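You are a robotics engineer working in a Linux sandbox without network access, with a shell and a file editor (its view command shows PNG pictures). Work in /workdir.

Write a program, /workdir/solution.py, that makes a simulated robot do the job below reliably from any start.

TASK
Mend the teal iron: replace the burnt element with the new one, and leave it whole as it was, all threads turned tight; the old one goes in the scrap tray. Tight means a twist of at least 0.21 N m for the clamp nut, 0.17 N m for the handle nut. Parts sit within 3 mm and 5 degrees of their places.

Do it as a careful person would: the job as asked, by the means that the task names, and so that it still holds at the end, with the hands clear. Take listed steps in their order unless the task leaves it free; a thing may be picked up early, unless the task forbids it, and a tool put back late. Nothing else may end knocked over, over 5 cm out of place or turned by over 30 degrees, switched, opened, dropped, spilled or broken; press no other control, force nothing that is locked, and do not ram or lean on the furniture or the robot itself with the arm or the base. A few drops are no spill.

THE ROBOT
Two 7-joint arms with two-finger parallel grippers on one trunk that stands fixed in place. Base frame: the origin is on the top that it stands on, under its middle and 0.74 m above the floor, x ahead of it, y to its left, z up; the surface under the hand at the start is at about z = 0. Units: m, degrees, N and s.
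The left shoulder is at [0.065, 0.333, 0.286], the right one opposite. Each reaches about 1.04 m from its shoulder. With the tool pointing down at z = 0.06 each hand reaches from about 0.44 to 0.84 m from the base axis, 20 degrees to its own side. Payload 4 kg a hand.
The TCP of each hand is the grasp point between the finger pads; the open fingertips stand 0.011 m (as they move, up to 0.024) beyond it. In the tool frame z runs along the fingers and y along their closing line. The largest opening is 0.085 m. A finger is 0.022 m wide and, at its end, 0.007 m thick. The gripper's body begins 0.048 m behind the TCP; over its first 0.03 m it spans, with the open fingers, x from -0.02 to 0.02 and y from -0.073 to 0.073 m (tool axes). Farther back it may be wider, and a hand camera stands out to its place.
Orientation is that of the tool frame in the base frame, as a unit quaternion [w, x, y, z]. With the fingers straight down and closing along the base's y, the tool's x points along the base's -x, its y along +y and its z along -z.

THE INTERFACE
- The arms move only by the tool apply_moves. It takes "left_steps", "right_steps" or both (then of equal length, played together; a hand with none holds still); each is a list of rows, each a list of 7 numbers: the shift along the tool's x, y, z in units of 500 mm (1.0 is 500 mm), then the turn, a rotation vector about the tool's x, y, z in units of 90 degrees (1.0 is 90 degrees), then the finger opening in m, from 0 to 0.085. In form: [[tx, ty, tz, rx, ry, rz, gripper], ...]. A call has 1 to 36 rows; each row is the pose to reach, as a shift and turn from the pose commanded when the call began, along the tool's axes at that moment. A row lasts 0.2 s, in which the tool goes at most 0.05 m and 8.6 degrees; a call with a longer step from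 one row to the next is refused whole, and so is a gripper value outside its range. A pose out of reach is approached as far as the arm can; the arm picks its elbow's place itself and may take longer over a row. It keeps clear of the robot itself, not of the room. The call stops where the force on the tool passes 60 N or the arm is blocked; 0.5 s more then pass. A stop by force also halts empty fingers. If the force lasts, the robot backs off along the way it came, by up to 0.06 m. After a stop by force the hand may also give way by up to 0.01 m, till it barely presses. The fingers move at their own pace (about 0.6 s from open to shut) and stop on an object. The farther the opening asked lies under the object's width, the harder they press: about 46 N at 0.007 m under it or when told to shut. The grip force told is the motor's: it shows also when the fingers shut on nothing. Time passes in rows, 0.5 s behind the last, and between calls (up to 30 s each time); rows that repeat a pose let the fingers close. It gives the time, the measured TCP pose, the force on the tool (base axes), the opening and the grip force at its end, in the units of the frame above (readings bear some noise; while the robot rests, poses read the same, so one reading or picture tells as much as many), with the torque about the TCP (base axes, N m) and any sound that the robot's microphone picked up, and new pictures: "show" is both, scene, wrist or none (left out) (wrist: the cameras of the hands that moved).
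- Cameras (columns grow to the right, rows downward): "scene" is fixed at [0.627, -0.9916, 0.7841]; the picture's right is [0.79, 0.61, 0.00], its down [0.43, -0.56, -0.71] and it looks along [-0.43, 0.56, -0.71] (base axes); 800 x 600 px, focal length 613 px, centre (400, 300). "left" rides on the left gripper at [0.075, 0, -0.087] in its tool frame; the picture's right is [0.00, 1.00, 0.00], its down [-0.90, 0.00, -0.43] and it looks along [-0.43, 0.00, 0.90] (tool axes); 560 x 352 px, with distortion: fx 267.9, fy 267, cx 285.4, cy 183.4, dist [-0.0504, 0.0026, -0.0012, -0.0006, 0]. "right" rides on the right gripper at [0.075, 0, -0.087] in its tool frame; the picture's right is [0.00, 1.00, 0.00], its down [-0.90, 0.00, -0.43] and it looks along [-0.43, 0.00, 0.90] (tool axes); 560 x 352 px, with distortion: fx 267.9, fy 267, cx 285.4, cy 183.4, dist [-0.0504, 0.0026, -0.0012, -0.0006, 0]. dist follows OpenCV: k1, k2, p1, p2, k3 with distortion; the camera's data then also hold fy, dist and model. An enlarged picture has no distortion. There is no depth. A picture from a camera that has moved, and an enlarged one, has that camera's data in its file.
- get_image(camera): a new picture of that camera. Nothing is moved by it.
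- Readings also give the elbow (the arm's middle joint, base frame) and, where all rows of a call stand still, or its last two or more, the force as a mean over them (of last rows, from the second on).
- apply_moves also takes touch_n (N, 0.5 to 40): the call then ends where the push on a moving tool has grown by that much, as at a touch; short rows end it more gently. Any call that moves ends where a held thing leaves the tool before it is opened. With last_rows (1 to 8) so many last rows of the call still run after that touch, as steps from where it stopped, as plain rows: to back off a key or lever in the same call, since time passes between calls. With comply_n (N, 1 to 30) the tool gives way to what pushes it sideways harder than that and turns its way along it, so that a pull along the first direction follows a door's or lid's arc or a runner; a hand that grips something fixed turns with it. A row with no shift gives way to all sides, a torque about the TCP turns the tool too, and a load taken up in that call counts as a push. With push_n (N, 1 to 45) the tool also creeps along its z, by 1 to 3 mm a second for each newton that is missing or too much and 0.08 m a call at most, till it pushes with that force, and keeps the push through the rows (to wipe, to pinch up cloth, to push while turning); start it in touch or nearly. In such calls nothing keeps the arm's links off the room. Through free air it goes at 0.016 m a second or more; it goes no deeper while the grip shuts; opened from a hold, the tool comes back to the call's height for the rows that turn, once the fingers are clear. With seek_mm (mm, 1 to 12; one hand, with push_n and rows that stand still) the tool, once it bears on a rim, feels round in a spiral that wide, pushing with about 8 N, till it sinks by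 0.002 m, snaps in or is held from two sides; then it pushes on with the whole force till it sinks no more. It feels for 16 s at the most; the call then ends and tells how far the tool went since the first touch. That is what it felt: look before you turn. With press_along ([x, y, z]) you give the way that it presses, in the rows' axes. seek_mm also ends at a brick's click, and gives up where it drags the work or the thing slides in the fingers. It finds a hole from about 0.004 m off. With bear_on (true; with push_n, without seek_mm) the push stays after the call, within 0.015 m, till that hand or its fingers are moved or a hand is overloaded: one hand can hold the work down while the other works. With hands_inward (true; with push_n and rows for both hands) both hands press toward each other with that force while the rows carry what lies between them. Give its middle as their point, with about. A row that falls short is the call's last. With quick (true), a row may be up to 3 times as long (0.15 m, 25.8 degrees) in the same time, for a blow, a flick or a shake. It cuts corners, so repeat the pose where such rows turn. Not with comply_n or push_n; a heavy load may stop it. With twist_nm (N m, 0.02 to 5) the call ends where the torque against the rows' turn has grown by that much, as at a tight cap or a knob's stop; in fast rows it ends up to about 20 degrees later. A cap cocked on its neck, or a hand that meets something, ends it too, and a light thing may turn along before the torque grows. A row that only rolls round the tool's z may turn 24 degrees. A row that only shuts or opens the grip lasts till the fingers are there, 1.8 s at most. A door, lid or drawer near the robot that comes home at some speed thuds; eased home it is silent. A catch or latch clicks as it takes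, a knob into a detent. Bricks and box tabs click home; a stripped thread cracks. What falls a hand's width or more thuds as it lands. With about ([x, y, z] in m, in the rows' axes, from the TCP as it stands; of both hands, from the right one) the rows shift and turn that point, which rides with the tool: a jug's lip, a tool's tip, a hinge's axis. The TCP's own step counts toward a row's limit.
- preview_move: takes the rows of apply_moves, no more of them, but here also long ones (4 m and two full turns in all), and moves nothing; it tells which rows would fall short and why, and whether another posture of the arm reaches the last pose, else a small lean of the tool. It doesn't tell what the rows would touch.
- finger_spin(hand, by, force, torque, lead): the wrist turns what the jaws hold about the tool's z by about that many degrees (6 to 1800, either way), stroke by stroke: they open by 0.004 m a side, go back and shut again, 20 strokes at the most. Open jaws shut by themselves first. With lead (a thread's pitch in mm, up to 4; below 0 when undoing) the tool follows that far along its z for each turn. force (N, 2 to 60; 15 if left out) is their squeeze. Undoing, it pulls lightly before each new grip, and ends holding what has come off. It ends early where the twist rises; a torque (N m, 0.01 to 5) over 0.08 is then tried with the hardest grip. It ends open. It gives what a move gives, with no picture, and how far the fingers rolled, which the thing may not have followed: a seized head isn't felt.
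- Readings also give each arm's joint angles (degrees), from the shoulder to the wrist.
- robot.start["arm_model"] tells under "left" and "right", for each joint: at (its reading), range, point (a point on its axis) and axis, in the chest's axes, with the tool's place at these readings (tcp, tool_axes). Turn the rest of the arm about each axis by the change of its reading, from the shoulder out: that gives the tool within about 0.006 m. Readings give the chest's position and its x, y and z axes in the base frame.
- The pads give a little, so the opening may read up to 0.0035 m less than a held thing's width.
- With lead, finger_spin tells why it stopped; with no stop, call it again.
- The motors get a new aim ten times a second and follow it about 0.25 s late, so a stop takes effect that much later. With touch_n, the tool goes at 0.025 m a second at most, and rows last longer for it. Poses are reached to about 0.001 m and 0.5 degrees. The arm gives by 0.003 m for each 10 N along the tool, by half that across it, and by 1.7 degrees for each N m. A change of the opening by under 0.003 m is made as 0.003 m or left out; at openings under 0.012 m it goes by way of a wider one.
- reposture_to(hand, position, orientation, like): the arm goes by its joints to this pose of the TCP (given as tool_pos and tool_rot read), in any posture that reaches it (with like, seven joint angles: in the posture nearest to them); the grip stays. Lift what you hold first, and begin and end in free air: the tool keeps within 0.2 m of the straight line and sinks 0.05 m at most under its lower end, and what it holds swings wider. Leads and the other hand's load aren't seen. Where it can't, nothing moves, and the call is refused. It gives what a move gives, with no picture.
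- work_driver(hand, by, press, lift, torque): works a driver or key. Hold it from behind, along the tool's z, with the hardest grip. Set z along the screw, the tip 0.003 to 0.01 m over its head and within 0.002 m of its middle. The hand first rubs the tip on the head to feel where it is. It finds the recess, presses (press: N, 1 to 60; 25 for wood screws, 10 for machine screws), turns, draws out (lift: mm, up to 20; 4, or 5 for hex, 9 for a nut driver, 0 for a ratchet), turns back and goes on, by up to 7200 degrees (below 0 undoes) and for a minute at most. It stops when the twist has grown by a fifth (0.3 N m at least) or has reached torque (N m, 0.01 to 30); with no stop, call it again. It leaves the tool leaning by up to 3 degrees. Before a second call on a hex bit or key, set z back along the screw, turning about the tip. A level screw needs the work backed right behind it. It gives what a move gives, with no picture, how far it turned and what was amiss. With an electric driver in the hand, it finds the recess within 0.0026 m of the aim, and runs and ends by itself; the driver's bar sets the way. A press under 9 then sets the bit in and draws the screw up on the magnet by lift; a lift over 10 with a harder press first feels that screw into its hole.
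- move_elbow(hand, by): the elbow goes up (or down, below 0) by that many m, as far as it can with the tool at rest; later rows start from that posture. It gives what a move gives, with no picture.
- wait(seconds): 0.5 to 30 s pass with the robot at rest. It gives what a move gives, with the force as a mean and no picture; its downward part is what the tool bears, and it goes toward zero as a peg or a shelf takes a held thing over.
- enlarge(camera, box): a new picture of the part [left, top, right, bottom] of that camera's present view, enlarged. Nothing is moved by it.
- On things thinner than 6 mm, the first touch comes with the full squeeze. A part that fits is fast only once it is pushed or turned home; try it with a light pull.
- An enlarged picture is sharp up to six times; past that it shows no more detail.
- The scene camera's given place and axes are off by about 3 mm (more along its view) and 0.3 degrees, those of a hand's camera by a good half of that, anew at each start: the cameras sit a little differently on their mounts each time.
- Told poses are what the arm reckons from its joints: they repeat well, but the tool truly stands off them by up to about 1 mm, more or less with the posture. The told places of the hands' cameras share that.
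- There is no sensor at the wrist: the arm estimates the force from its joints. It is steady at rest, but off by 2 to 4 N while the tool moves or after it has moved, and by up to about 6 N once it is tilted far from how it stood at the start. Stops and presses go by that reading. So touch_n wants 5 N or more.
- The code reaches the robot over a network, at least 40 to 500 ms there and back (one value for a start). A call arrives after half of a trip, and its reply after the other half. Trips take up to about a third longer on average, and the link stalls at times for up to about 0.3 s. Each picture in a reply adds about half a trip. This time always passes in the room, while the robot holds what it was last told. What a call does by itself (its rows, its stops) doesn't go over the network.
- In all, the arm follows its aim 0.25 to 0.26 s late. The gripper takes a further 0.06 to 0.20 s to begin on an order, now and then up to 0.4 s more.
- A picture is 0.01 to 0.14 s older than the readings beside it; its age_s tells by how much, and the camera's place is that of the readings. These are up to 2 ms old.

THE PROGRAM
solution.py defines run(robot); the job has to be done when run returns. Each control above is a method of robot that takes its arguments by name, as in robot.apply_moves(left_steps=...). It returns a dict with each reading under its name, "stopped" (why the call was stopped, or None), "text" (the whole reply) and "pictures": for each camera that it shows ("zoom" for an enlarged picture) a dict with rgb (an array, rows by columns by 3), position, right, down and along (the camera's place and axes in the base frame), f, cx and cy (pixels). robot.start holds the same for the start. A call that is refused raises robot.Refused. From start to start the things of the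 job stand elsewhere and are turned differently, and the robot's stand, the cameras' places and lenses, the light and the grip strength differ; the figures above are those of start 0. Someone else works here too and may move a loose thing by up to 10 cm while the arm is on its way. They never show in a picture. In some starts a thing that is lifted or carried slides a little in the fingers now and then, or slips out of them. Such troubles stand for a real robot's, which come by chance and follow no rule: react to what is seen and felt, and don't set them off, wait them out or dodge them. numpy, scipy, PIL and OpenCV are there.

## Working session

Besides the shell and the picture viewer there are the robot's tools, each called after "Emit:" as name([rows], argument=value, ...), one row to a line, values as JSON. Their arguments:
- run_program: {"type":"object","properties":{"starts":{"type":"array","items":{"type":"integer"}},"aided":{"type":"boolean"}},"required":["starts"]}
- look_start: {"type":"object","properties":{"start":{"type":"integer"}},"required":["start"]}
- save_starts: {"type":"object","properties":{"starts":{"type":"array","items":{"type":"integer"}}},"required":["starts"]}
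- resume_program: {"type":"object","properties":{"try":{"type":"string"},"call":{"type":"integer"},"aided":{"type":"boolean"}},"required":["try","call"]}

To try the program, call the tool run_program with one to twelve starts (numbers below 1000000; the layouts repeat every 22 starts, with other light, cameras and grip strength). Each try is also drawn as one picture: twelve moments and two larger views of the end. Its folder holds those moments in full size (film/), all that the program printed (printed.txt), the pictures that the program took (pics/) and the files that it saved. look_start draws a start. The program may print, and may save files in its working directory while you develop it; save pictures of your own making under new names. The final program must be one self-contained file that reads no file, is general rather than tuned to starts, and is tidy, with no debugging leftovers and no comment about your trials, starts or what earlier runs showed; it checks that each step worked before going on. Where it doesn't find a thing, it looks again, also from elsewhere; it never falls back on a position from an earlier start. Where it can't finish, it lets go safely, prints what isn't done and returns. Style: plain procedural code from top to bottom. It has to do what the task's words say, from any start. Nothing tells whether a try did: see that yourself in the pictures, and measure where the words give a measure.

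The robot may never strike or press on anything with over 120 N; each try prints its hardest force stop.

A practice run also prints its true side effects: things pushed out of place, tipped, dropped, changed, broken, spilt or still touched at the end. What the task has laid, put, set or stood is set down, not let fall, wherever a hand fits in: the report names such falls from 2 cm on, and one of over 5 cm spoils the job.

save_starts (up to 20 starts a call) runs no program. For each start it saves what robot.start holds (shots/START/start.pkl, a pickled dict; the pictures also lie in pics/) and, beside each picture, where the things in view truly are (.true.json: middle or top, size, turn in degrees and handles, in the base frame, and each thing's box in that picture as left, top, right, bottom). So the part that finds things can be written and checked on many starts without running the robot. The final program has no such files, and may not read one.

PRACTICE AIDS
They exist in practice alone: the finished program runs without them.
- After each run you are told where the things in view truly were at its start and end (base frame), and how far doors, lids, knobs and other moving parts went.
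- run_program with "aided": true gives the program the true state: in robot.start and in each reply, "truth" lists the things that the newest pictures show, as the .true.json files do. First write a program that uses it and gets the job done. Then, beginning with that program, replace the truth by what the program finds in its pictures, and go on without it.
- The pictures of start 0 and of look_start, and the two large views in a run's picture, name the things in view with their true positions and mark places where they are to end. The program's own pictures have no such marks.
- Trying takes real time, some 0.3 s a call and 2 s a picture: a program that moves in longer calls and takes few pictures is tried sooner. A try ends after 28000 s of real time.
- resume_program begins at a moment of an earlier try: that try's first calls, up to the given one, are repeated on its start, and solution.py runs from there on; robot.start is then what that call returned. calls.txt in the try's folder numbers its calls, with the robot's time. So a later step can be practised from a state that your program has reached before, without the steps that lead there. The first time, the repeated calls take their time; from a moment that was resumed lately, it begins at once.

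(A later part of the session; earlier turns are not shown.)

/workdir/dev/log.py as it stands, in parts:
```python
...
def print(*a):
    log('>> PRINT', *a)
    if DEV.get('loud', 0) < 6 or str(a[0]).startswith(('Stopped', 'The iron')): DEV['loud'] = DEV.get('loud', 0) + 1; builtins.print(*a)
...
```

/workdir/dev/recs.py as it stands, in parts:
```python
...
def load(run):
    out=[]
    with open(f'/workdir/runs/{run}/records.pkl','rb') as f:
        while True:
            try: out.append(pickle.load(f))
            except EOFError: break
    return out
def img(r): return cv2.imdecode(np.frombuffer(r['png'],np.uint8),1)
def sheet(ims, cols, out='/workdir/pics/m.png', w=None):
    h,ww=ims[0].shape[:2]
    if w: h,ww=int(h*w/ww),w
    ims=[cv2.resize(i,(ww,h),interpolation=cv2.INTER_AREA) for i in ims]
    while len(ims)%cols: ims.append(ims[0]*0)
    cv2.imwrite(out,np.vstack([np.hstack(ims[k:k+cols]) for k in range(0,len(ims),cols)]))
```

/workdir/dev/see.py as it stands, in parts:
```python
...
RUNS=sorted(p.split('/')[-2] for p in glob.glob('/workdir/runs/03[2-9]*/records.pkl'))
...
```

```bash
cd /workdir && cat src/e_see.py dev/truth.py dev/log.py dev/see.py dev/recs.py; ps aux | grep -v grep | grep python
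```

```text
# ---------------------------------------------------------------- seeing

def camera_pose(picture):
    T = np.eye(4)
    T[:3] = np.array([picture[key] for key in ('right', 'down', 'along', 'position')]).T
    return T


def pixels(view, points):
    local = moved(np.linalg.inv(view['pose']), points)
    return local[..., :2] / np.maximum(local[..., 2:], 0.01) * view['f'] + view['centre']


def present_view(camera):
    """Where a camera is now, and its lens."""
    start = NOW['robot'].start
    picture = start['pictures'][camera]
    T = camera_pose(picture)
    if camera in HANDS:
        T = tool(camera) @ ARM[camera]['mount']
    return dict(pose=T, f=picture['f'], centre=np.array([picture['cx'], picture['cy']]), size=np.array(picture['rgb'].shape[1::-1]))


def snapshot(camera, points=None, margin=0.02):
    """An enlarged, and so undistorted, picture of the points, or of all that the camera sees."""
    view = present_view(camera)
    size = view['size']
    low, high = np.zeros(2), size
    if points is not None:
        seen = pixels(view, (points[:, None] + margin * np.r_[np.eye(3), -np.eye(3)]).reshape(-1, 3))
        low, high = np.clip(seen.min(0), 0, size), np.clip(seen.max(0), 0, size)
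    half = size / 2 * max(((high - low) / size).max(), 1 / 6)
    middle = np.clip((low + high) / 2, half, size - half)
    picture = command('enlarge', camera=camera, box=np.r_[middle - half, middle + half].round().astype(int).tolist())['pictures']['zoom']
    return dict(camera=camera, pose=camera_pose(picture), f=picture['f'], centre=np.array([picture['cx'], picture['cy']]),
                size=np.array(picture['rgb'].shape[1::-1]), rgb=picture['rgb'])


def rim(outline, z, step=0.0025):
    """An edge round an outline, as rows of a point and the edge's direction there."""
    points, directions = spaced(outline, step)
    return np.c_[at_height(points, z), at_height(directions, 0)]


def hole(radius, u, z, v=0.):
    return rim(disc(radius, u, v), z, 0.0012)


def line(a, b, step=0.0025):
    way = np.subtract(b, a)
    points = np.linspace(a, b, int(np.linalg.norm(way) / step) + 3)[1:-1]
    return np.c_[points, np.tile(way / np.linalg.norm(way), (len(points), 1))]


def walls(outline):
    """The outward normals of an outline's sides, and the corners at which they begin."""
    sides = np.roll(outline, -1, 0) - outline
    real = np.linalg.norm(sides, axis=1) > 1e-6
    return sides[real, ::-1] * [1, -1] / np.linalg.norm(sides[real], axis=1)[:, None], outline[real]


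def shaded(eye, points, prisms, margin):
    """Which points lie behind any of the prisms, grown by the margin, as seen from the eye."""
    behind = np.zeros(len(points), bool)
    for outline, bottom, top in prisms:
        normals, starts = walls(outline)
        levels = np.r_[(normals * starts).sum(1), -bottom, top] + margin
        normals = np.r_[at_height(normals, 0), [[0, 0, -1], [0, 0, 1]]]
        a, b = normals @ eye - levels, points @ normals.T - levels
        crossing = a / (a - b + 1e-12)
        enters = np.where(a > 0, np.where(b < 0, crossing, 2), 0).max(1)
        behind |= enters < np.where((a <= 0) & (b > 0), crossing, 1).min(1)
    return behind


def edges(name, eye):
    """The edges of a thing that an eye sees, all in the thing's own frame."""
    prisms, marks = LOOKS[name]
    found = list(marks)
    for outline, bottom, top in prisms:
        normals, starts = walls(outline)
        facing = ((eye[:2] - starts) * normals).sum(1) > 0
        found += [line([*corner, bottom], [*corner, top]) for corner in starts[facing != np.roll(facing, 1)]]
    found = np.concatenate(found)
    return found[~shaded(eye, found[:, :3], prisms, -0.0002)]


def edges_in(view, name, T):
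    """The edges of a thing at T that are in the picture and behind nothing else."""
    eye = view['pose'][None, :3, 3]
    found = edges(name, moved(np.linalg.inv(T), eye)[0])
    points = moved(T, found[:, :3])
    at = pixels(view, points)
    shown = ((at > 3) & (at < view['size'] - 4)).all(1)
    for other, frame, prisms, margin in view['screens']:
        if other != name:
            back = np.linalg.inv(frame)
            shown[shown] = ~shaded(moved(back, eye)[0], moved(back, points[shown]), prisms, margin)
    return found[shown]


def slopes(view, blur):
    """For each pixel, how strong an edge passes there and its doubled angle's cosine and sine times that."""
    blur = 2 ** (round(2 * np.log2(np.clip(blur, 0.7, 8))) / 2)
    if blur not in view:
        image = cv2.GaussianBlur(np.sqrt(view['rgb'].astype(np.float32) / 255 + 0.02), (0, 0), blur)
        x, y = (cv2.Sobel(image, -1, *way) * (blur * 0.31) for way in ((1, 0), (0, 1)))
        view[blur] = np.stack([x * x + y * y, x * x - y * y, 2 * x * y], -1).mean(2)
    return view[blur]


def drawn(view, found, T):
    """Where edges show in a picture for each pose T, and their normals there."""
    at = pixels(view, moved(T, found[:, :3]))
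    along = pixels(view, moved(T, found[:, :3] + 0.001 * found[:, 3:])) - at
    return at, along[..., ::-1] * [1, -1] / (np.linalg.norm(along, axis=-1, keepdims=True) + 1e-9)


def across(field, at, normal):
    """The strength of the picture's edges at those pixels, and how much of it lies across the normals."""
    at = at.astype(np.float32).reshape(-1, *at.shape[-2:])
    total, cosine, sine = np.moveaxis(cv2.remap(field, at, None, cv2.INTER_LINEAR), -1, 0)
    return total, cosine * (normal[..., 0] ** 2 - normal[..., 1] ** 2) + sine * 2 * normal[..., 0] * normal[..., 1]


def pixel_size(view, T):
    return np.linalg.norm(T[:3, 3] - view['pose'][:3, 3]) / view['f']


def support(view, found, T, blur):
    """For each pose T, the sum of how well the picture bears out each edge point: 1 at best, 0 by chance."""
    field = slopes(view, blur / pixel_size(view, T[len(T) // 2]))
    sums = []
    for some in np.array_split(T, len(T) // 2000 + 1):
        total, agreeing = across(field, *drawn(view, found, some))
        sums.append((agreeing / (total + FAINT ** 2)).sum(1))
    return np.concatenate(sums)


def refine(views, name, T, spread, reach, frame=None):
    """Draw a thing's pose onto the edges that lie within reach; spread tells how freely, along the frame's axes."""
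    frame = T if frame is None else frame
    back, change = np.linalg.inv(frame) @ T, np.zeros(6)
    for reach in np.geomspace(reach, 0.0005, 7):
        poses = frame @ matrices((change + 0.01 * np.eye(7, 6, -1)) * spread) @ back
        rows, wants = [np.eye(6)], [-change]
        for view in views:
            found = edges_in(view, name, poses[0])
            if len(found):
                size = pixel_size(view, poses[0])
                at, normal = drawn(view, found, poses)
                width = max(reach / size, 1.5)
                offsets = np.linspace(-1.5 * width, 1.5 * width, 41)
                total, agreeing = across(slopes(view, max(width / 4, 0.00015 / size)), at[0] + offsets[:, None, None] * normal[0], normal[0])
                strength = np.sqrt(np.maximum(agreeing, 0))
                peak = (strength >= np.roll(strength, 1, 0)) & (strength >= np.roll(strength, -1, 0))
                merit = (peak * strength / (strength + FAINT) * np.exp(-(offsets[:, None] / width) ** 2))[1:-1]
                weight = merit.max(0) * size / max(0.0005, size)
                rows.append(weight[:, None] * ((at[1:] - at[0]) * normal[0]).sum(2).T / 0.01)
                wants.append(weight * offsets[1:-1][merit.argmax(0)])
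        change += np.linalg.lstsq(np.concatenate(rows), np.concatenate(wants), rcond=None)[0]
    return frame @ matrices(change * spread) @ back


def merit(views, name, T):
    """How well the pictures bear out a thing at T, and how many of its edge points they show."""
    found = [edges_in(view, name, T) for view in views]
    count = sum(map(len, found))
    return sum(support(view, some, T[None], 0.0003)[0] for view, some in zip(views, found) if len(some)) / (count + 10), count


def rims(prisms):
    return [rim(outline, z) for outline, bottom, top in prisms for z in (bottom, top)]


def looks(prisms, *marks):
    return prisms, rims(prisms) + list(marks)


FAINT = 0.025       # the contrast at which an edge counts half
NUT_LOOKS = looks([(disc(0.0122), 0, 0.014)], hole(0.0037, 0, 0.014))
ELEMENT_LOOKS = looks(ELEMENT, hole(0.00365, -STUD, 0.003), hole(0.00365, STUD, 0.003), hole(0.005, 0, 0.003),
                      hole(0.003, -0.077, 0.023, 0.01), hole(0.003, -0.077, 0.023, -0.01))
LOOKS = {
    'rear nut': NUT_LOOKS, 'front nut': NUT_LOOKS, 'burnt element': ELEMENT_LOOKS, 'new element': ELEMENT_LOOKS,
    'handle': looks(SOLIDS['handle'], hole(0.004, -STUD, 0.058), hole(0.004, STUD, 0.058)),
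    'knob': looks([(disc(0.0177), 0, 0.014)]),
    'hood': looks(SOLIDS['hood'][:2], hole(0.00475, -STUD, 0.046), hole(0.00475, STUD, 0.046), hole(0.0055, 0, 0.046)),
    'clamp nut': looks([(disc(0.0137), 0, 0.013)], hole(0.005, 0, 0.013)),
    'plate': looks(SOLIDS['plate'], hole(0.0045, -STUD, 0.011), hole(0.0045, STUD, 0.011), hole(0.005, 0, 0.011)),
    'sole': (SOLIDS['sole'], [rim(SOLIDS['sole'][0][0], 0.016), hole(0.002, -STUD, STUD_TOP), hole(0.002, STUD, STUD_TOP)]),
    'jig': looks(SOLIDS['jig'][:1]),
    'tray': looks(SOLIDS['tray']),
}

# ---- truth in place of perception
TN = {'rear nut': ('handle nut', 0, .007), 'front nut': ('handle nut', 0, .007), 'handle': ('iron handle', 0, .029), 'knob': ('heat knob', 0, .007), 'hood': ('iron hood', .004, .023),
      'clamp nut': ('clamp nut', 0, .0065), 'plate': ('pressure plate', .01, .0055), 'burnt element': ('burnt element', .002, .0115), 'new element': ('new element', .002, .0115),
      'sole': ('soleplate', .011, .07), 'tray': ('scrap tray', 0, .004), 'leaflet': ('leaflet', 0, .133)}
def true_pose(name, near=None):
    n, du, dz = TN[name]
    c = [t for t in NOW.get('truth') or [] if t['name'] == n]
    if near is None and name in PLACE: near = PLACE[name][:3, 3]
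    if n == 'handle nut':
        o = PLACE['front nut' if name == 'rear nut' else 'rear nut'][:3, 3] + [0, 0, .007]
        c = [t for t in c if np.linalg.norm(t['centre'] - o) > 0.012]
    if not c: return None, None
    t = min(c, key=lambda t: np.linalg.norm(np.array(t.get('centre', t.get('top'))) - near) if near is not None else 0)
    T = pose(*t.get('centre', t.get('top')), t['yaw'] + 90 * (name == 'tray')) @ pose(-du, 0, -dz)
    if name in PITCH and name in PLACE: T[:3, :3] = pose(yaw=numbers(PLACE[name])[3])[:3, :3]
    if name == 'tray' and name in PLACE and T[:3, 0] @ PLACE[name][:3, 0] < 0: T = T @ pose(yaw=180)
    if name in ('sole', 'tray', 'leaflet') or T[2, 3] < 0.002: T[2, 3] = 0
    return T, t
def ask_truth(name, cams):
    T, t = true_pose(name)
    for c in cams:
        if T is None: command('get_image', camera=c); T, t = true_pose(name)
    return T, t
def accept(name, T, t):
    log('   truth', name, t.get('centre', t.get('top')), t['yaw'], t.get('tilt'), 'off', (T - PLACE[name])[:3, 3] * 1000 if name in PLACE else '')
    if t.get('tilt', 0) > 12: log('>> TUMBLED', name, t); raise SystemError('tumbled ' + name + str(t))
    PLACE[name] = T
    if name in SEAT: (FITTED.add if over_iron(name, T) else FITTED.discard)(name)
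def sighted(name, hand):
    view = snapshot(hand, moved(PLACE[name], SKIN[name])); record('sight', name, view)
    T, t = ask_truth(name, (hand, 'scene'))
    if name == 'sole': NOW['sole seen by'] = hand
    if T is None: log('   no truth for', name); return name in ('sole', 'tray')
    if apart(T, PLACE[name]) > 0.015: log('>> MOVED', name, numbers(T), numbers(PLACE[name])); return False
    accept(name, T, t); return True
def locate(name, hands=None):
    route = plan_view(PLACE[name][:3, 3] * [1, 1, 0] + [0, 0, 0.04], 0.33, hands)
    if not route: log('>> NO VIEW', name); hand = hands[0] if hands else 'right'
    else: begin(route, ARM[route['hand']]['opening']); hand = route['hand']
    view = snapshot(hand); record('wide', name, view)
    T, t = ask_truth(name, (hand, 'scene', OTHER[hand]))
    if T is None:
        if name in ('leaflet', 'sole'): return
        raise Trouble('the %s is lost' % name)
    accept(name, T, t)
    if name != 'leaflet': sighted(name, hand)
def held_as(name, hand):
    follow_hand(hand)
    view = snapshot(hand, moved(PLACE[name], SKIN[name]), 0.01); record('held', name, view)
    T, t = ask_truth(name, (hand, 'scene')); hold = ARM[hand]['hold']
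    if T is None: log('   no truth for held', name); return hold
    d = (np.linalg.inv(tool(hand))[:3, :3] @ (T - PLACE[name])[:3, 3])
    log('>> held', name, 'slide', (d * 1000).round(1), 'tilt', t['tilt'], 'yaw', round(wrapped(t['yaw'] - numbers(PLACE[name])[3])), 'w', NOW[hand + '_gripper_width'])
    return hold if np.linalg.norm(d) < 0.0015 else hold @ pose(*-d)
def element_sticks(hand):
    view = snapshot(hand, moved(PLACE['burnt element'], SKIN['burnt element'])); record('stick', 'burnt element', view)
    T, t = ask_truth('burnt element', (hand, 'scene')); log('>> stick', t); return T is not None and T[2, 3] > 0.024
def survey():
    start = NOW['robot'].start
    for h in HANDS: ARM[h]['mount'] = np.linalg.inv(tool(h)) @ camera_pose(start['pictures'][h])
    S = true_pose('sole')[0]
    if S is None: S = true_pose('hood')[0]; S[2, 3] = 0
    PLACE['sole'] = PLACE['jig'] = PLACE['kits'] = PLACE['backdrop'] = S
    for n in list(SEAT)[:8]: PLACE[n] = S @ SEAT[n]; FITTED.add(n)
    for n, d in (('tray', pose(-0.22, 0, 0, 90)), ('new element', pose(0.22)), ('leaflet', pose(-0.03, 0.33))):
        T = true_pose(n, (S @ d)[:3, 3])[0]; PLACE[n] = S @ d if T is None or np.linalg.norm((T - S @ d)[:3, 3]) > 0.25 else T
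    for h in HANDS: ARM[h]['rest'] = rest_posture(h)
    for h in HANDS:
        for g in (0.02, 0.06, WIDE): set_fingers(h, g); record('fingers', h, snapshot(h, moved(tool(h), np.array([[0, -g / 2, 0.02], [0, g / 2, 0.02]])), 0.015))
    for h in HANDS: rest(h)
    record('scene', 'all', snapshot('scene')); record('scene', 'iron', snapshot('scene', moved(S, SKIN['jig']), 0.1))
    for n in ('leaflet', 'tray', 'new element', 'sole'):
        keep = PLACE[n]; locate(n)
        if n == 'leaflet' and np.linalg.norm((PLACE[n] - keep)[:3, 3]) > 0.2: PLACE[n] = keep

# ---- development logging
import pickle, time, traceback, builtins
np.set_printoptions(precision=4, suppress=True, linewidth=220)
DEV = dict(n=0, pic=0, truth={})
def log(*a):
    with open('log.txt', 'a') as f: builtins.print(*a, file=f)
def print(*a):
    log('>> PRINT', *a)
    if DEV.get('loud', 0) < 6 or str(a[0]).startswith(('Stopped', 'The iron')): DEV['loud'] = DEV.get('loud', 0) + 1; builtins.print(*a)
_command = command
def command(control, **k):
    try: r = _command(control, **k)
    except NOW['robot'].Refused as e: log('REFUSED', control, e); raise
    DEV['n'] += 1
    if control not in ('enlarge', 'get_image'):
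        h = k.get('hand') or ('left' if 'left_steps' in k else 'right')
        ks = {a: (np.round(b).tolist() if a == 'like' else b) for a, b in k.items() if 'steps' not in a and a not in ('hand', 'position', 'orientation', 'press_along')}
        extra = [l for l in r['text'].split('\n') if not l.startswith(('left_', 'right_', 'time', 'chest', 'stop', 'truth', 'left joints', 'right joints'))]
        s = numbers(tool(h))
        log(f"{DEV['n']} [{NOW['time']:.0f}] {h[0]} {control[:5]}{len(k.get(h + '_steps', []))} {ks or ''} p{NOW[h + '_tool_pos']} a{s[3:].round().tolist()} F{NOW[h + '_wrist_force']} T{NOW[h + '_ft_torque'][2]} w{NOW[h + '_gripper_width']} q{[round(x) for x in NOW[h + '_joint angles']]} {(r['stopped'] or '').replace('the force on the tool changed by as much as was asked', 'TOUCH').split('; the commanded')[0][11:130]} {str(extra or '')[:300]}")
    return r
def record(kind, name, view, **more):
    DEV['pic'] += 1
    rec = dict(kind=kind, name=name, view={k: v for k, v in view.items() if k in ('camera', 'pose', 'f', 'centre', 'size')}, png=cv2.imencode('.png', view['rgb'][..., ::-1])[1].tobytes(), n=DEV['n'], time=NOW['time'],
               place=dict(PLACE), fitted=set(FITTED), truth=NOW.get('truth'), tools={h: tool(h) for h in HANDS}, widths={h: NOW[h + '_gripper_width'] for h in HANDS},
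               joints={h: joints(h) for h in HANDS}, holds={h: (ARM[h]['part'], ARM[h]['hold']) for h in HANDS}, **more)
    with open('records.pkl', 'ab') as f: pickle.dump(rec, f)
def traced(name):
    f = globals()[name]
    def g(*a, **k):
        t = time.process_time(); log(f"## [{NOW['time']:.0f}] {name}", *[x for x in a if isinstance(x, (str, int, float))])
        r = f(*a, **k)
        if name.startswith(('plan', 'twist', 'keep', 'element', 'persist')): log('   ->', f'{time.process_time() - t:.1f}s', {a: (np.round(b, 3).tolist() if a != 'keys' else np.round(np.array(b)[[1, 5] if len(b) > 6 else [0]], 3).tolist()) for a, b in r.items() if a in ('keys', 'lean', 'cost')} if isinstance(r, dict) else r)
        return r
    globals()[name] = g
for _n in ('bring', 'plan_route', 'undo', 'tighten', 'press_knob', 'come_to_nut', 'part_plate', 'pull_knob', 'slide_on', 'lay_down', 'free_hands', 'keep_spots', 'lift', 'approach'): traced(_n)
_run = run
def run(robot):
    pickle.dump(robot.start, open('start.pkl', 'wb'))
    try: _run(robot)
    except Exception: log(traceback.format_exc()); builtins.print(traceback.format_exc()[-600:])
import sys,time,glob,pickle,json
sys.path.insert(0,'/workdir/dev')
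from recs import *
for f in ('a_kin','b_model','c_plan','d_move','e_see'): exec(compile(open(f'/workdir/src/{f}.py').read(),f,'exec'))
src=open('/workdir/dev/truth.py').read(); exec(src[:src.index('def ask_truth')])
np.set_printoptions(precision=2,suppress=True,linewidth=200)
RUNS=sorted(p.split('/')[-2] for p in glob.glob('/workdir/runs/03[2-9]*/records.pkl'))
def hand_prisms(w):
    return [(slab(a[0],b[0],(b[1]-a[1])/2,v=(a[1]+b[1])/2)[::10],a[2],b[2]) for a,b in hand_boxes(w)[:7]]
def view_of(r,fix=None):
    PLACE.clear(); PLACE.update(r['place']); FITTED.clear(); FITTED.update(r['fitted']); NOW['truth']=r['truth']
    v=dict(r['view'],rgb=img(r)[...,::-1].copy())
    c=v['camera']
    if fix is not None and c in fix: v['pose']=r['tools'][c]@fix[c]@np.linalg.inv(r['tools'][c])@v['pose']
    v['screens']=[(n,T,LOOKS[n][0],0.0008) for n,T in PLACE.items() if n in SEAT or n=='sole']+[(h,r['tools'][h],hand_prisms(r['widths'][h]),0.0005) for h in HANDS]
    return v
def overlay(v,name,T,k=1,col=(0,0,255),im=None):
    if im is None: im=cv2.resize(v['rgb'][...,::-1],None,fx=k,fy=k,interpolation=cv2.INTER_CUBIC)
    f=edges_in(v,name,T)
    if len(f):
        for p in pixels(v,moved(T,f[:,:3])): cv2.circle(im,tuple(np.round(((p+.5)*k-.5)*8).astype(int).tolist()),6,col,-1,cv2.LINE_AA,3)
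    return im
import pickle, numpy as np, cv2
def load(run):
    out=[]
    with open(f'/workdir/runs/{run}/records.pkl','rb') as f:
        while True:
            try: out.append(pickle.load(f))
            except EOFError: break
    return out
def img(r): return cv2.imdecode(np.frombuffer(r['png'],np.uint8),1)
def sheet(ims, cols, out='/workdir/pics/m.png', w=None):
    h,ww=ims[0].shape[:2]
    if w: h,ww=int(h*w/ww),w
    ims=[cv2.resize(i,(ww,h),interpolation=cv2.INTER_AREA) for i in ims]
    while len(ims)%cols: ims.append(ims[0]*0)
    cv2.imwrite(out,np.vstack([np.hstack(ims[k:k+cols]) for k in range(0,len(ims),cols)]))
```

```bash
cd /workdir && ls runs | tail -30 && cat > dev/z.py <<'E'
from see import *
print(RUNS)
rs=load(RUNS[-1])
print([(i,r['kind'],r['name'],r['view']['camera'][0]) for i,r in enumerate(rs)])
ims=[]
for run in RUNS:
    rs=load(run)
    ims+= [img(r) for r in rs if r['kind']=='scene' and r['name']=='all']
sheet(ims[:12],3,w=640)
E
python dev/z.py
```

```text
018_start4
019_start4
020_start4
021_start4
022_start4
023_start4
024_start4
025_start4
026_start2
027_start2
028_start0
028_start12
028_start4
029_start4
030_start4
031_start4
032_start12
032_start3
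033_start23
033_start24
033_start25
033_start28
033_start30
033_start31
033_start32
033_start34
033_start35
033_start40
033_start41
033_start43
['032_start12', '032_start3', '033_start23', '033_start24', '033_start25', '033_start28', '033_start30', '033_start31', '033_start32', '033_start34', '033_start35', '033_start40', '033_start41', '033_start43']
[(0, 'fingers', 'left', 'l'), (1, 'fingers', 'left', 'l'), (2, 'fingers', 'left', 'l'), (3, 'fingers', 'right', 'r'), (4, 'fingers', 'right', 'r'), (5, 'fingers', 'right', 'r'), (6, 'scene', 'all', 's'), (7, 'scene', 'iron', 's'), (8, 'wide', 'leaflet', 'r'), (9, 'wide', 'tray', 'r'), (10, 'sight', 'tray', 'r'), (11, 'wide', 'new element', 'r'), (12, 'sight', 'new element', 'r'), (13, 'wide', 'sole', 'r'), (14, 'sight', 'sole', 'r'), (15, 'sight', 'rear nut', 'r'), (16, 'sight', 'sole', 'r'), (17, 'sight', 'rear nut', 'r'), (18, 'held', 'rear nut', 'r'), (19, 'sight', 'rear nut', 'r'), (20, 'sight', 'sole', 'r'), (21, 'sight', 'front nut', 'r'), (22, 'sight', 'sole', 'r'), (23, 'sight', 'front nut', 'r'), (24, 'held', 'front nut', 'r'), (25, 'sight', 'front nut', 'r'), (26, 'sight', 'sole', 'r'), (27, 'sight', 'handle', 'r'), (28, 'held', 'handle', 'r'), (29, 'sight', 'handle', 'r'), (30, 'sight', 'sole', 'r'), (31, 'sight', 'knob', 'r'), (32, 'held', 'knob', 'r'), (33, 'sight', 'knob', 'r'), (34, 'sight', 'sole', 'r'), (35, 'sight', 'hood', 'r'), (36, 'held', 'hood', 'r'), (37, 'sight', 'hood', 'r'), (38, 'sight', 'sole', 'r'), (39, 'sight', 'clamp nut', 'r'), (40, 'sight', 'sole', 'r'), (41, 'sight', 'clamp nut', 'r'), (42, 'held', 'clamp nut', 'r'), (43, 'sight', 'clamp nut', 'r'), (44, 'sight', 'sole', 'r'), (45, 'sight', 'plate', 'r'), (46, 'stick', 'burnt element', 'r'), (47, 'held', 'plate', 'r'), (48, 'sight', 'plate',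 'r'), (49, 'sight', 'sole', 'r'), (50, 'wide', 'tray', 'r'), (51, 'sight', 'tray', 'r'), (52, 'sight', 'burnt element', 'r'), (53, 'held', 'burnt element', 'r'), (54, 'sight', 'tray', 'r'), (55, 'sight', 'burnt element', 'r'), (56, 'sight', 'sole', 'r'), (57, 'sight', 'new element', 'r'), (58, 'held', 'new element', 'r'), (59, 'sight', 'new element', 'r'), (60, 'sight', 'sole', 'r'), (61, 'sight', 'plate', 'r'), (62, 'held', 'plate', 'r'), (63, 'sight', 'plate', 'r'), (64, 'sight', 'sole', 'r'), (65, 'sight', 'clamp nut', 'r'), (66, 'held', 'clamp nut', 'r'), (67, 'sight', 'clamp nut', 'r'), (68, 'sight', 'sole', 'r'), (69, 'sight', 'clamp nut', 'r'), (70, 'sight', 'sole', 'r'), (71, 'sight', 'hood', 'r'), (72, 'held', 'hood', 'r'), (73, 'sight', 'hood', 'r'), (74, 'sight', 'sole', 'r'), (75, 'sight', 'knob', 'r'), (76, 'held', 'knob', 'r'), (77, 'sight', 'knob', 'r'), (78, 'sight', 'sole', 'r'), (79, 'sight', 'handle', 'r'), (80, 'held', 'handle', 'r'), (81, 'sight', 'handle', 'r'), (82, 'sight', 'sole', 'r'), (83, 'sight', 'front nut', 'r'), (84, 'held', 'front nut', 'r'), (85, 'sight', 'front nut', 'r'), (86, 'sight', 'sole', 'r'), (87, 'sight', 'front nut', 'r'), (88, 'sight', 'sole', 'r'), (89, 'sight', 'front nut', 'r'), (90, 'sight', 'sole', 'r'), (91, 'sight', 'front nut', 'r'), (92, 'sight', 'sole', 'r'), (93, 'sight', 'front nut', 'r'), (94, 'sight', 'sole', 'r'), (95, 'sight', 'front nut', 'r'), (96, 'sight', 'sole', 'r'), (97, 'sight', 'front nut', 'r'), (98, 'sight', 'sole', 'r'), (99, 'sight', 'front nut', 'r'), (100, 'sight', 'sole', 'r'), (101, 'sight', 'front nut', 'r'), (102, 'sight', 'sole', 'r'), (103, 'sight', 'front nut', 'r'), (104, 'sight', 'sole', 'r'), (105, 'sight', 'front nut', 'r'), (106, 'sight', 'sole', 'r'), (107, 'sight', 'front nut', 'r'),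 (108, 'sight', 'sole', 'r'), (109, 'sight', 'front nut', 'r'), (110, 'sight', 'sole', 'r'), (111, 'sight', 'front nut', 'r'), (112, 'sight', 'sole', 'r'), (113, 'sight', 'front nut', 'r'), (114, 'sight', 'sole', 'r'), (115, 'sight', 'front nut', 'r'), (116, 'sight', 'sole', 'r'), (117, 'sight', 'front nut', 'r'), (118, 'sight', 'sole', 'r'), (119, 'sight', 'rear nut', 'r'), (120, 'held', 'rear nut', 'r'), (121, 'sight', 'rear nut', 'r'), (122, 'sight', 'sole', 'r'), (123, 'sight', 'rear nut', 'r'), (124, 'sight', 'sole', 'r'), (125, 'sight', 'rear nut', 'r'), (126, 'sight', 'sole', 'r'), (127, 'sight', 'rear nut', 'r'), (128, 'sight', 'sole', 'r'), (129, 'sight', 'rear nut', 'r'), (130, 'sight', 'sole', 'r'), (131, 'sight', 'rear nut', 'r'), (132, 'sight', 'sole', 'r'), (133, 'sight', 'rear nut', 'r'), (134, 'sight', 'sole', 'r'), (135, 'sight', 'rear nut', 'r'), (136, 'sight', 'sole', 'r'), (137, 'sight', 'rear nut', 'r'), (138, 'sight', 'sole', 'r'), (139, 'sight', 'rear nut', 'r'), (140, 'sight', 'sole', 'r'), (141, 'sight', 'rear nut', 'r'), (142, 'sight', 'sole', 'r'), (143, 'sight', 'rear nut', 'r'), (144, 'sight', 'sole', 'r'), (145, 'sight', 'rear nut', 'r'), (146, 'sight', 'sole', 'r'), (147, 'sight', 'rear nut', 'r'), (148, 'sight', 'sole', 'r'), (149, 'sight', 'rear nut', 'r'), (150, 'sight', 'sole', 'r'), (151, 'sight', 'rear nut', 'r'), (152, 'sight', 'sole', 'r'), (153, 'sight', 'rear nut', 'r'), (154, 'sight', 'sole', 'r'), (155, 'sight', 'rear nut', 'r'), (156, 'sight', 'sole', 'r')]
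```

View /workdir/pics/m.png

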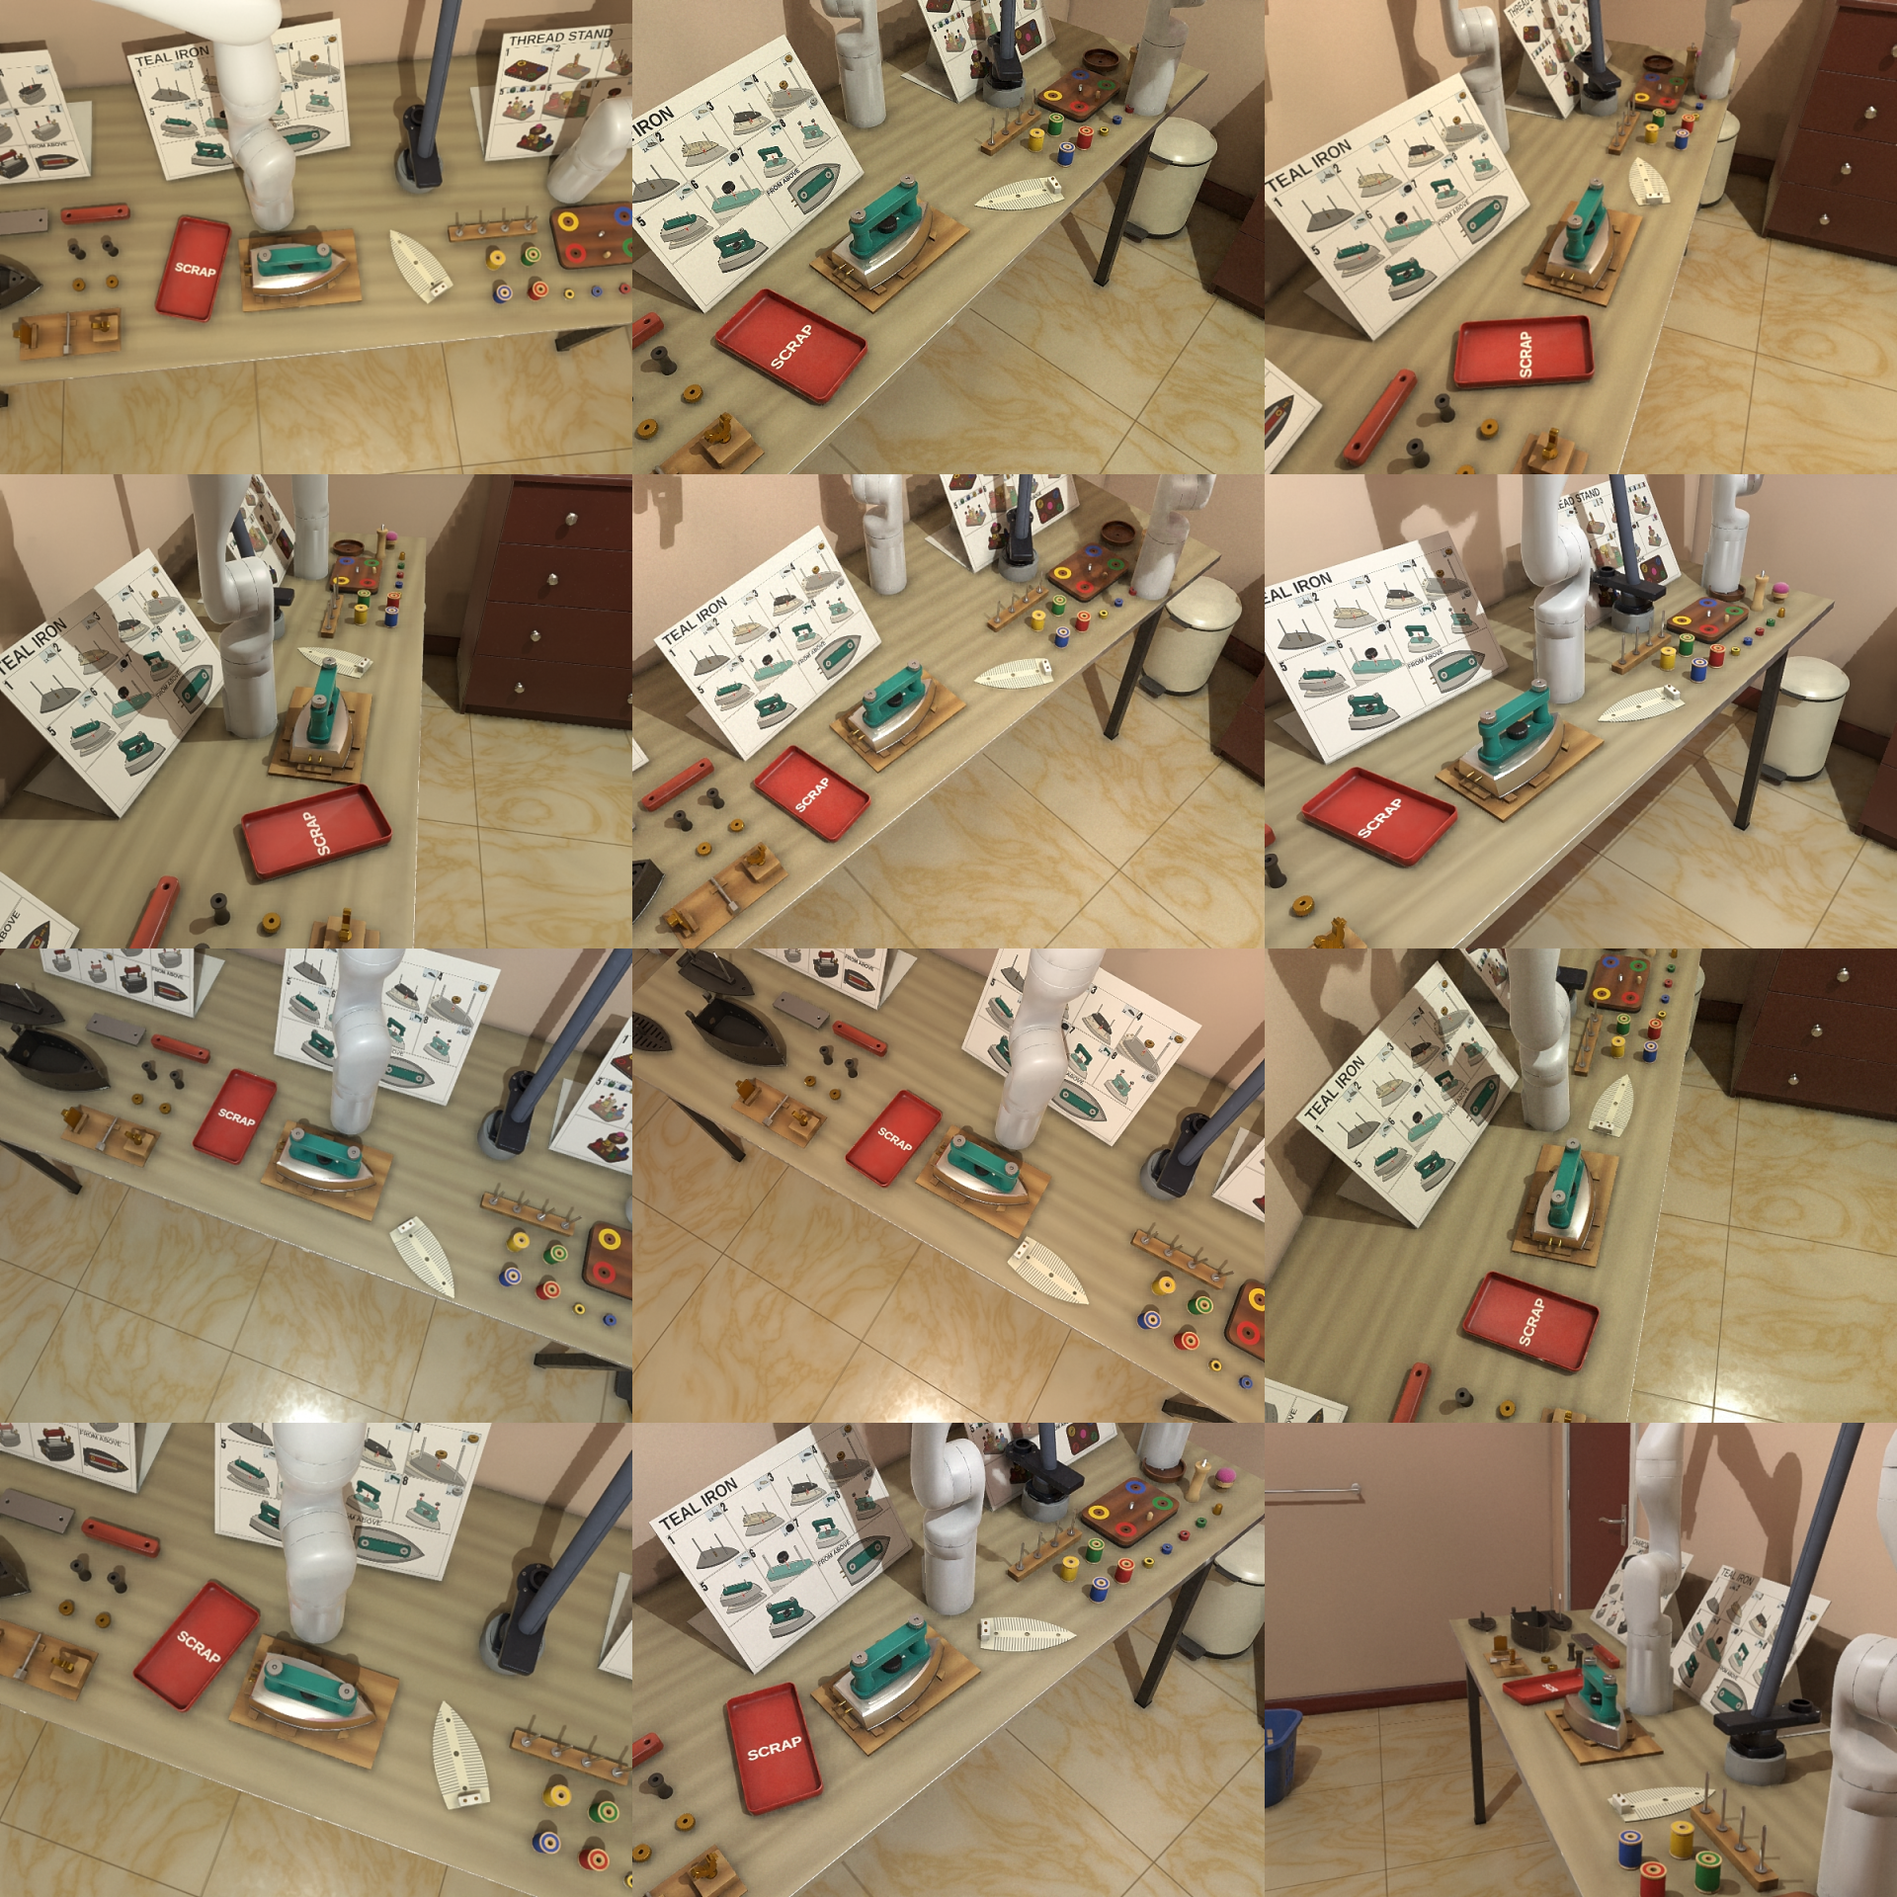

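```bash
cd /workdir && cat > dev/z.py <<'E'
from see import *
rs=load('033_start23')
sel=[r for r in rs if r['kind'] in('sight','held','stick','wide')]
out=[];last=None
for r in sel:
    key=(r['kind'],r['name'])
    if r['name']=='sole' and r['kind']=='sight' and len(out)%3: continue
    i=img(r); cv2.putText(i,f"{r['kind']} {r['name']}",(5,25),0,0.9,(0,0,255),2); out.append(i)
print(len(out), out[0].shape)
sheet(out[:48],6,w=330)
E
python dev/z.py
```

```text
116 (350, 560, 3)
```

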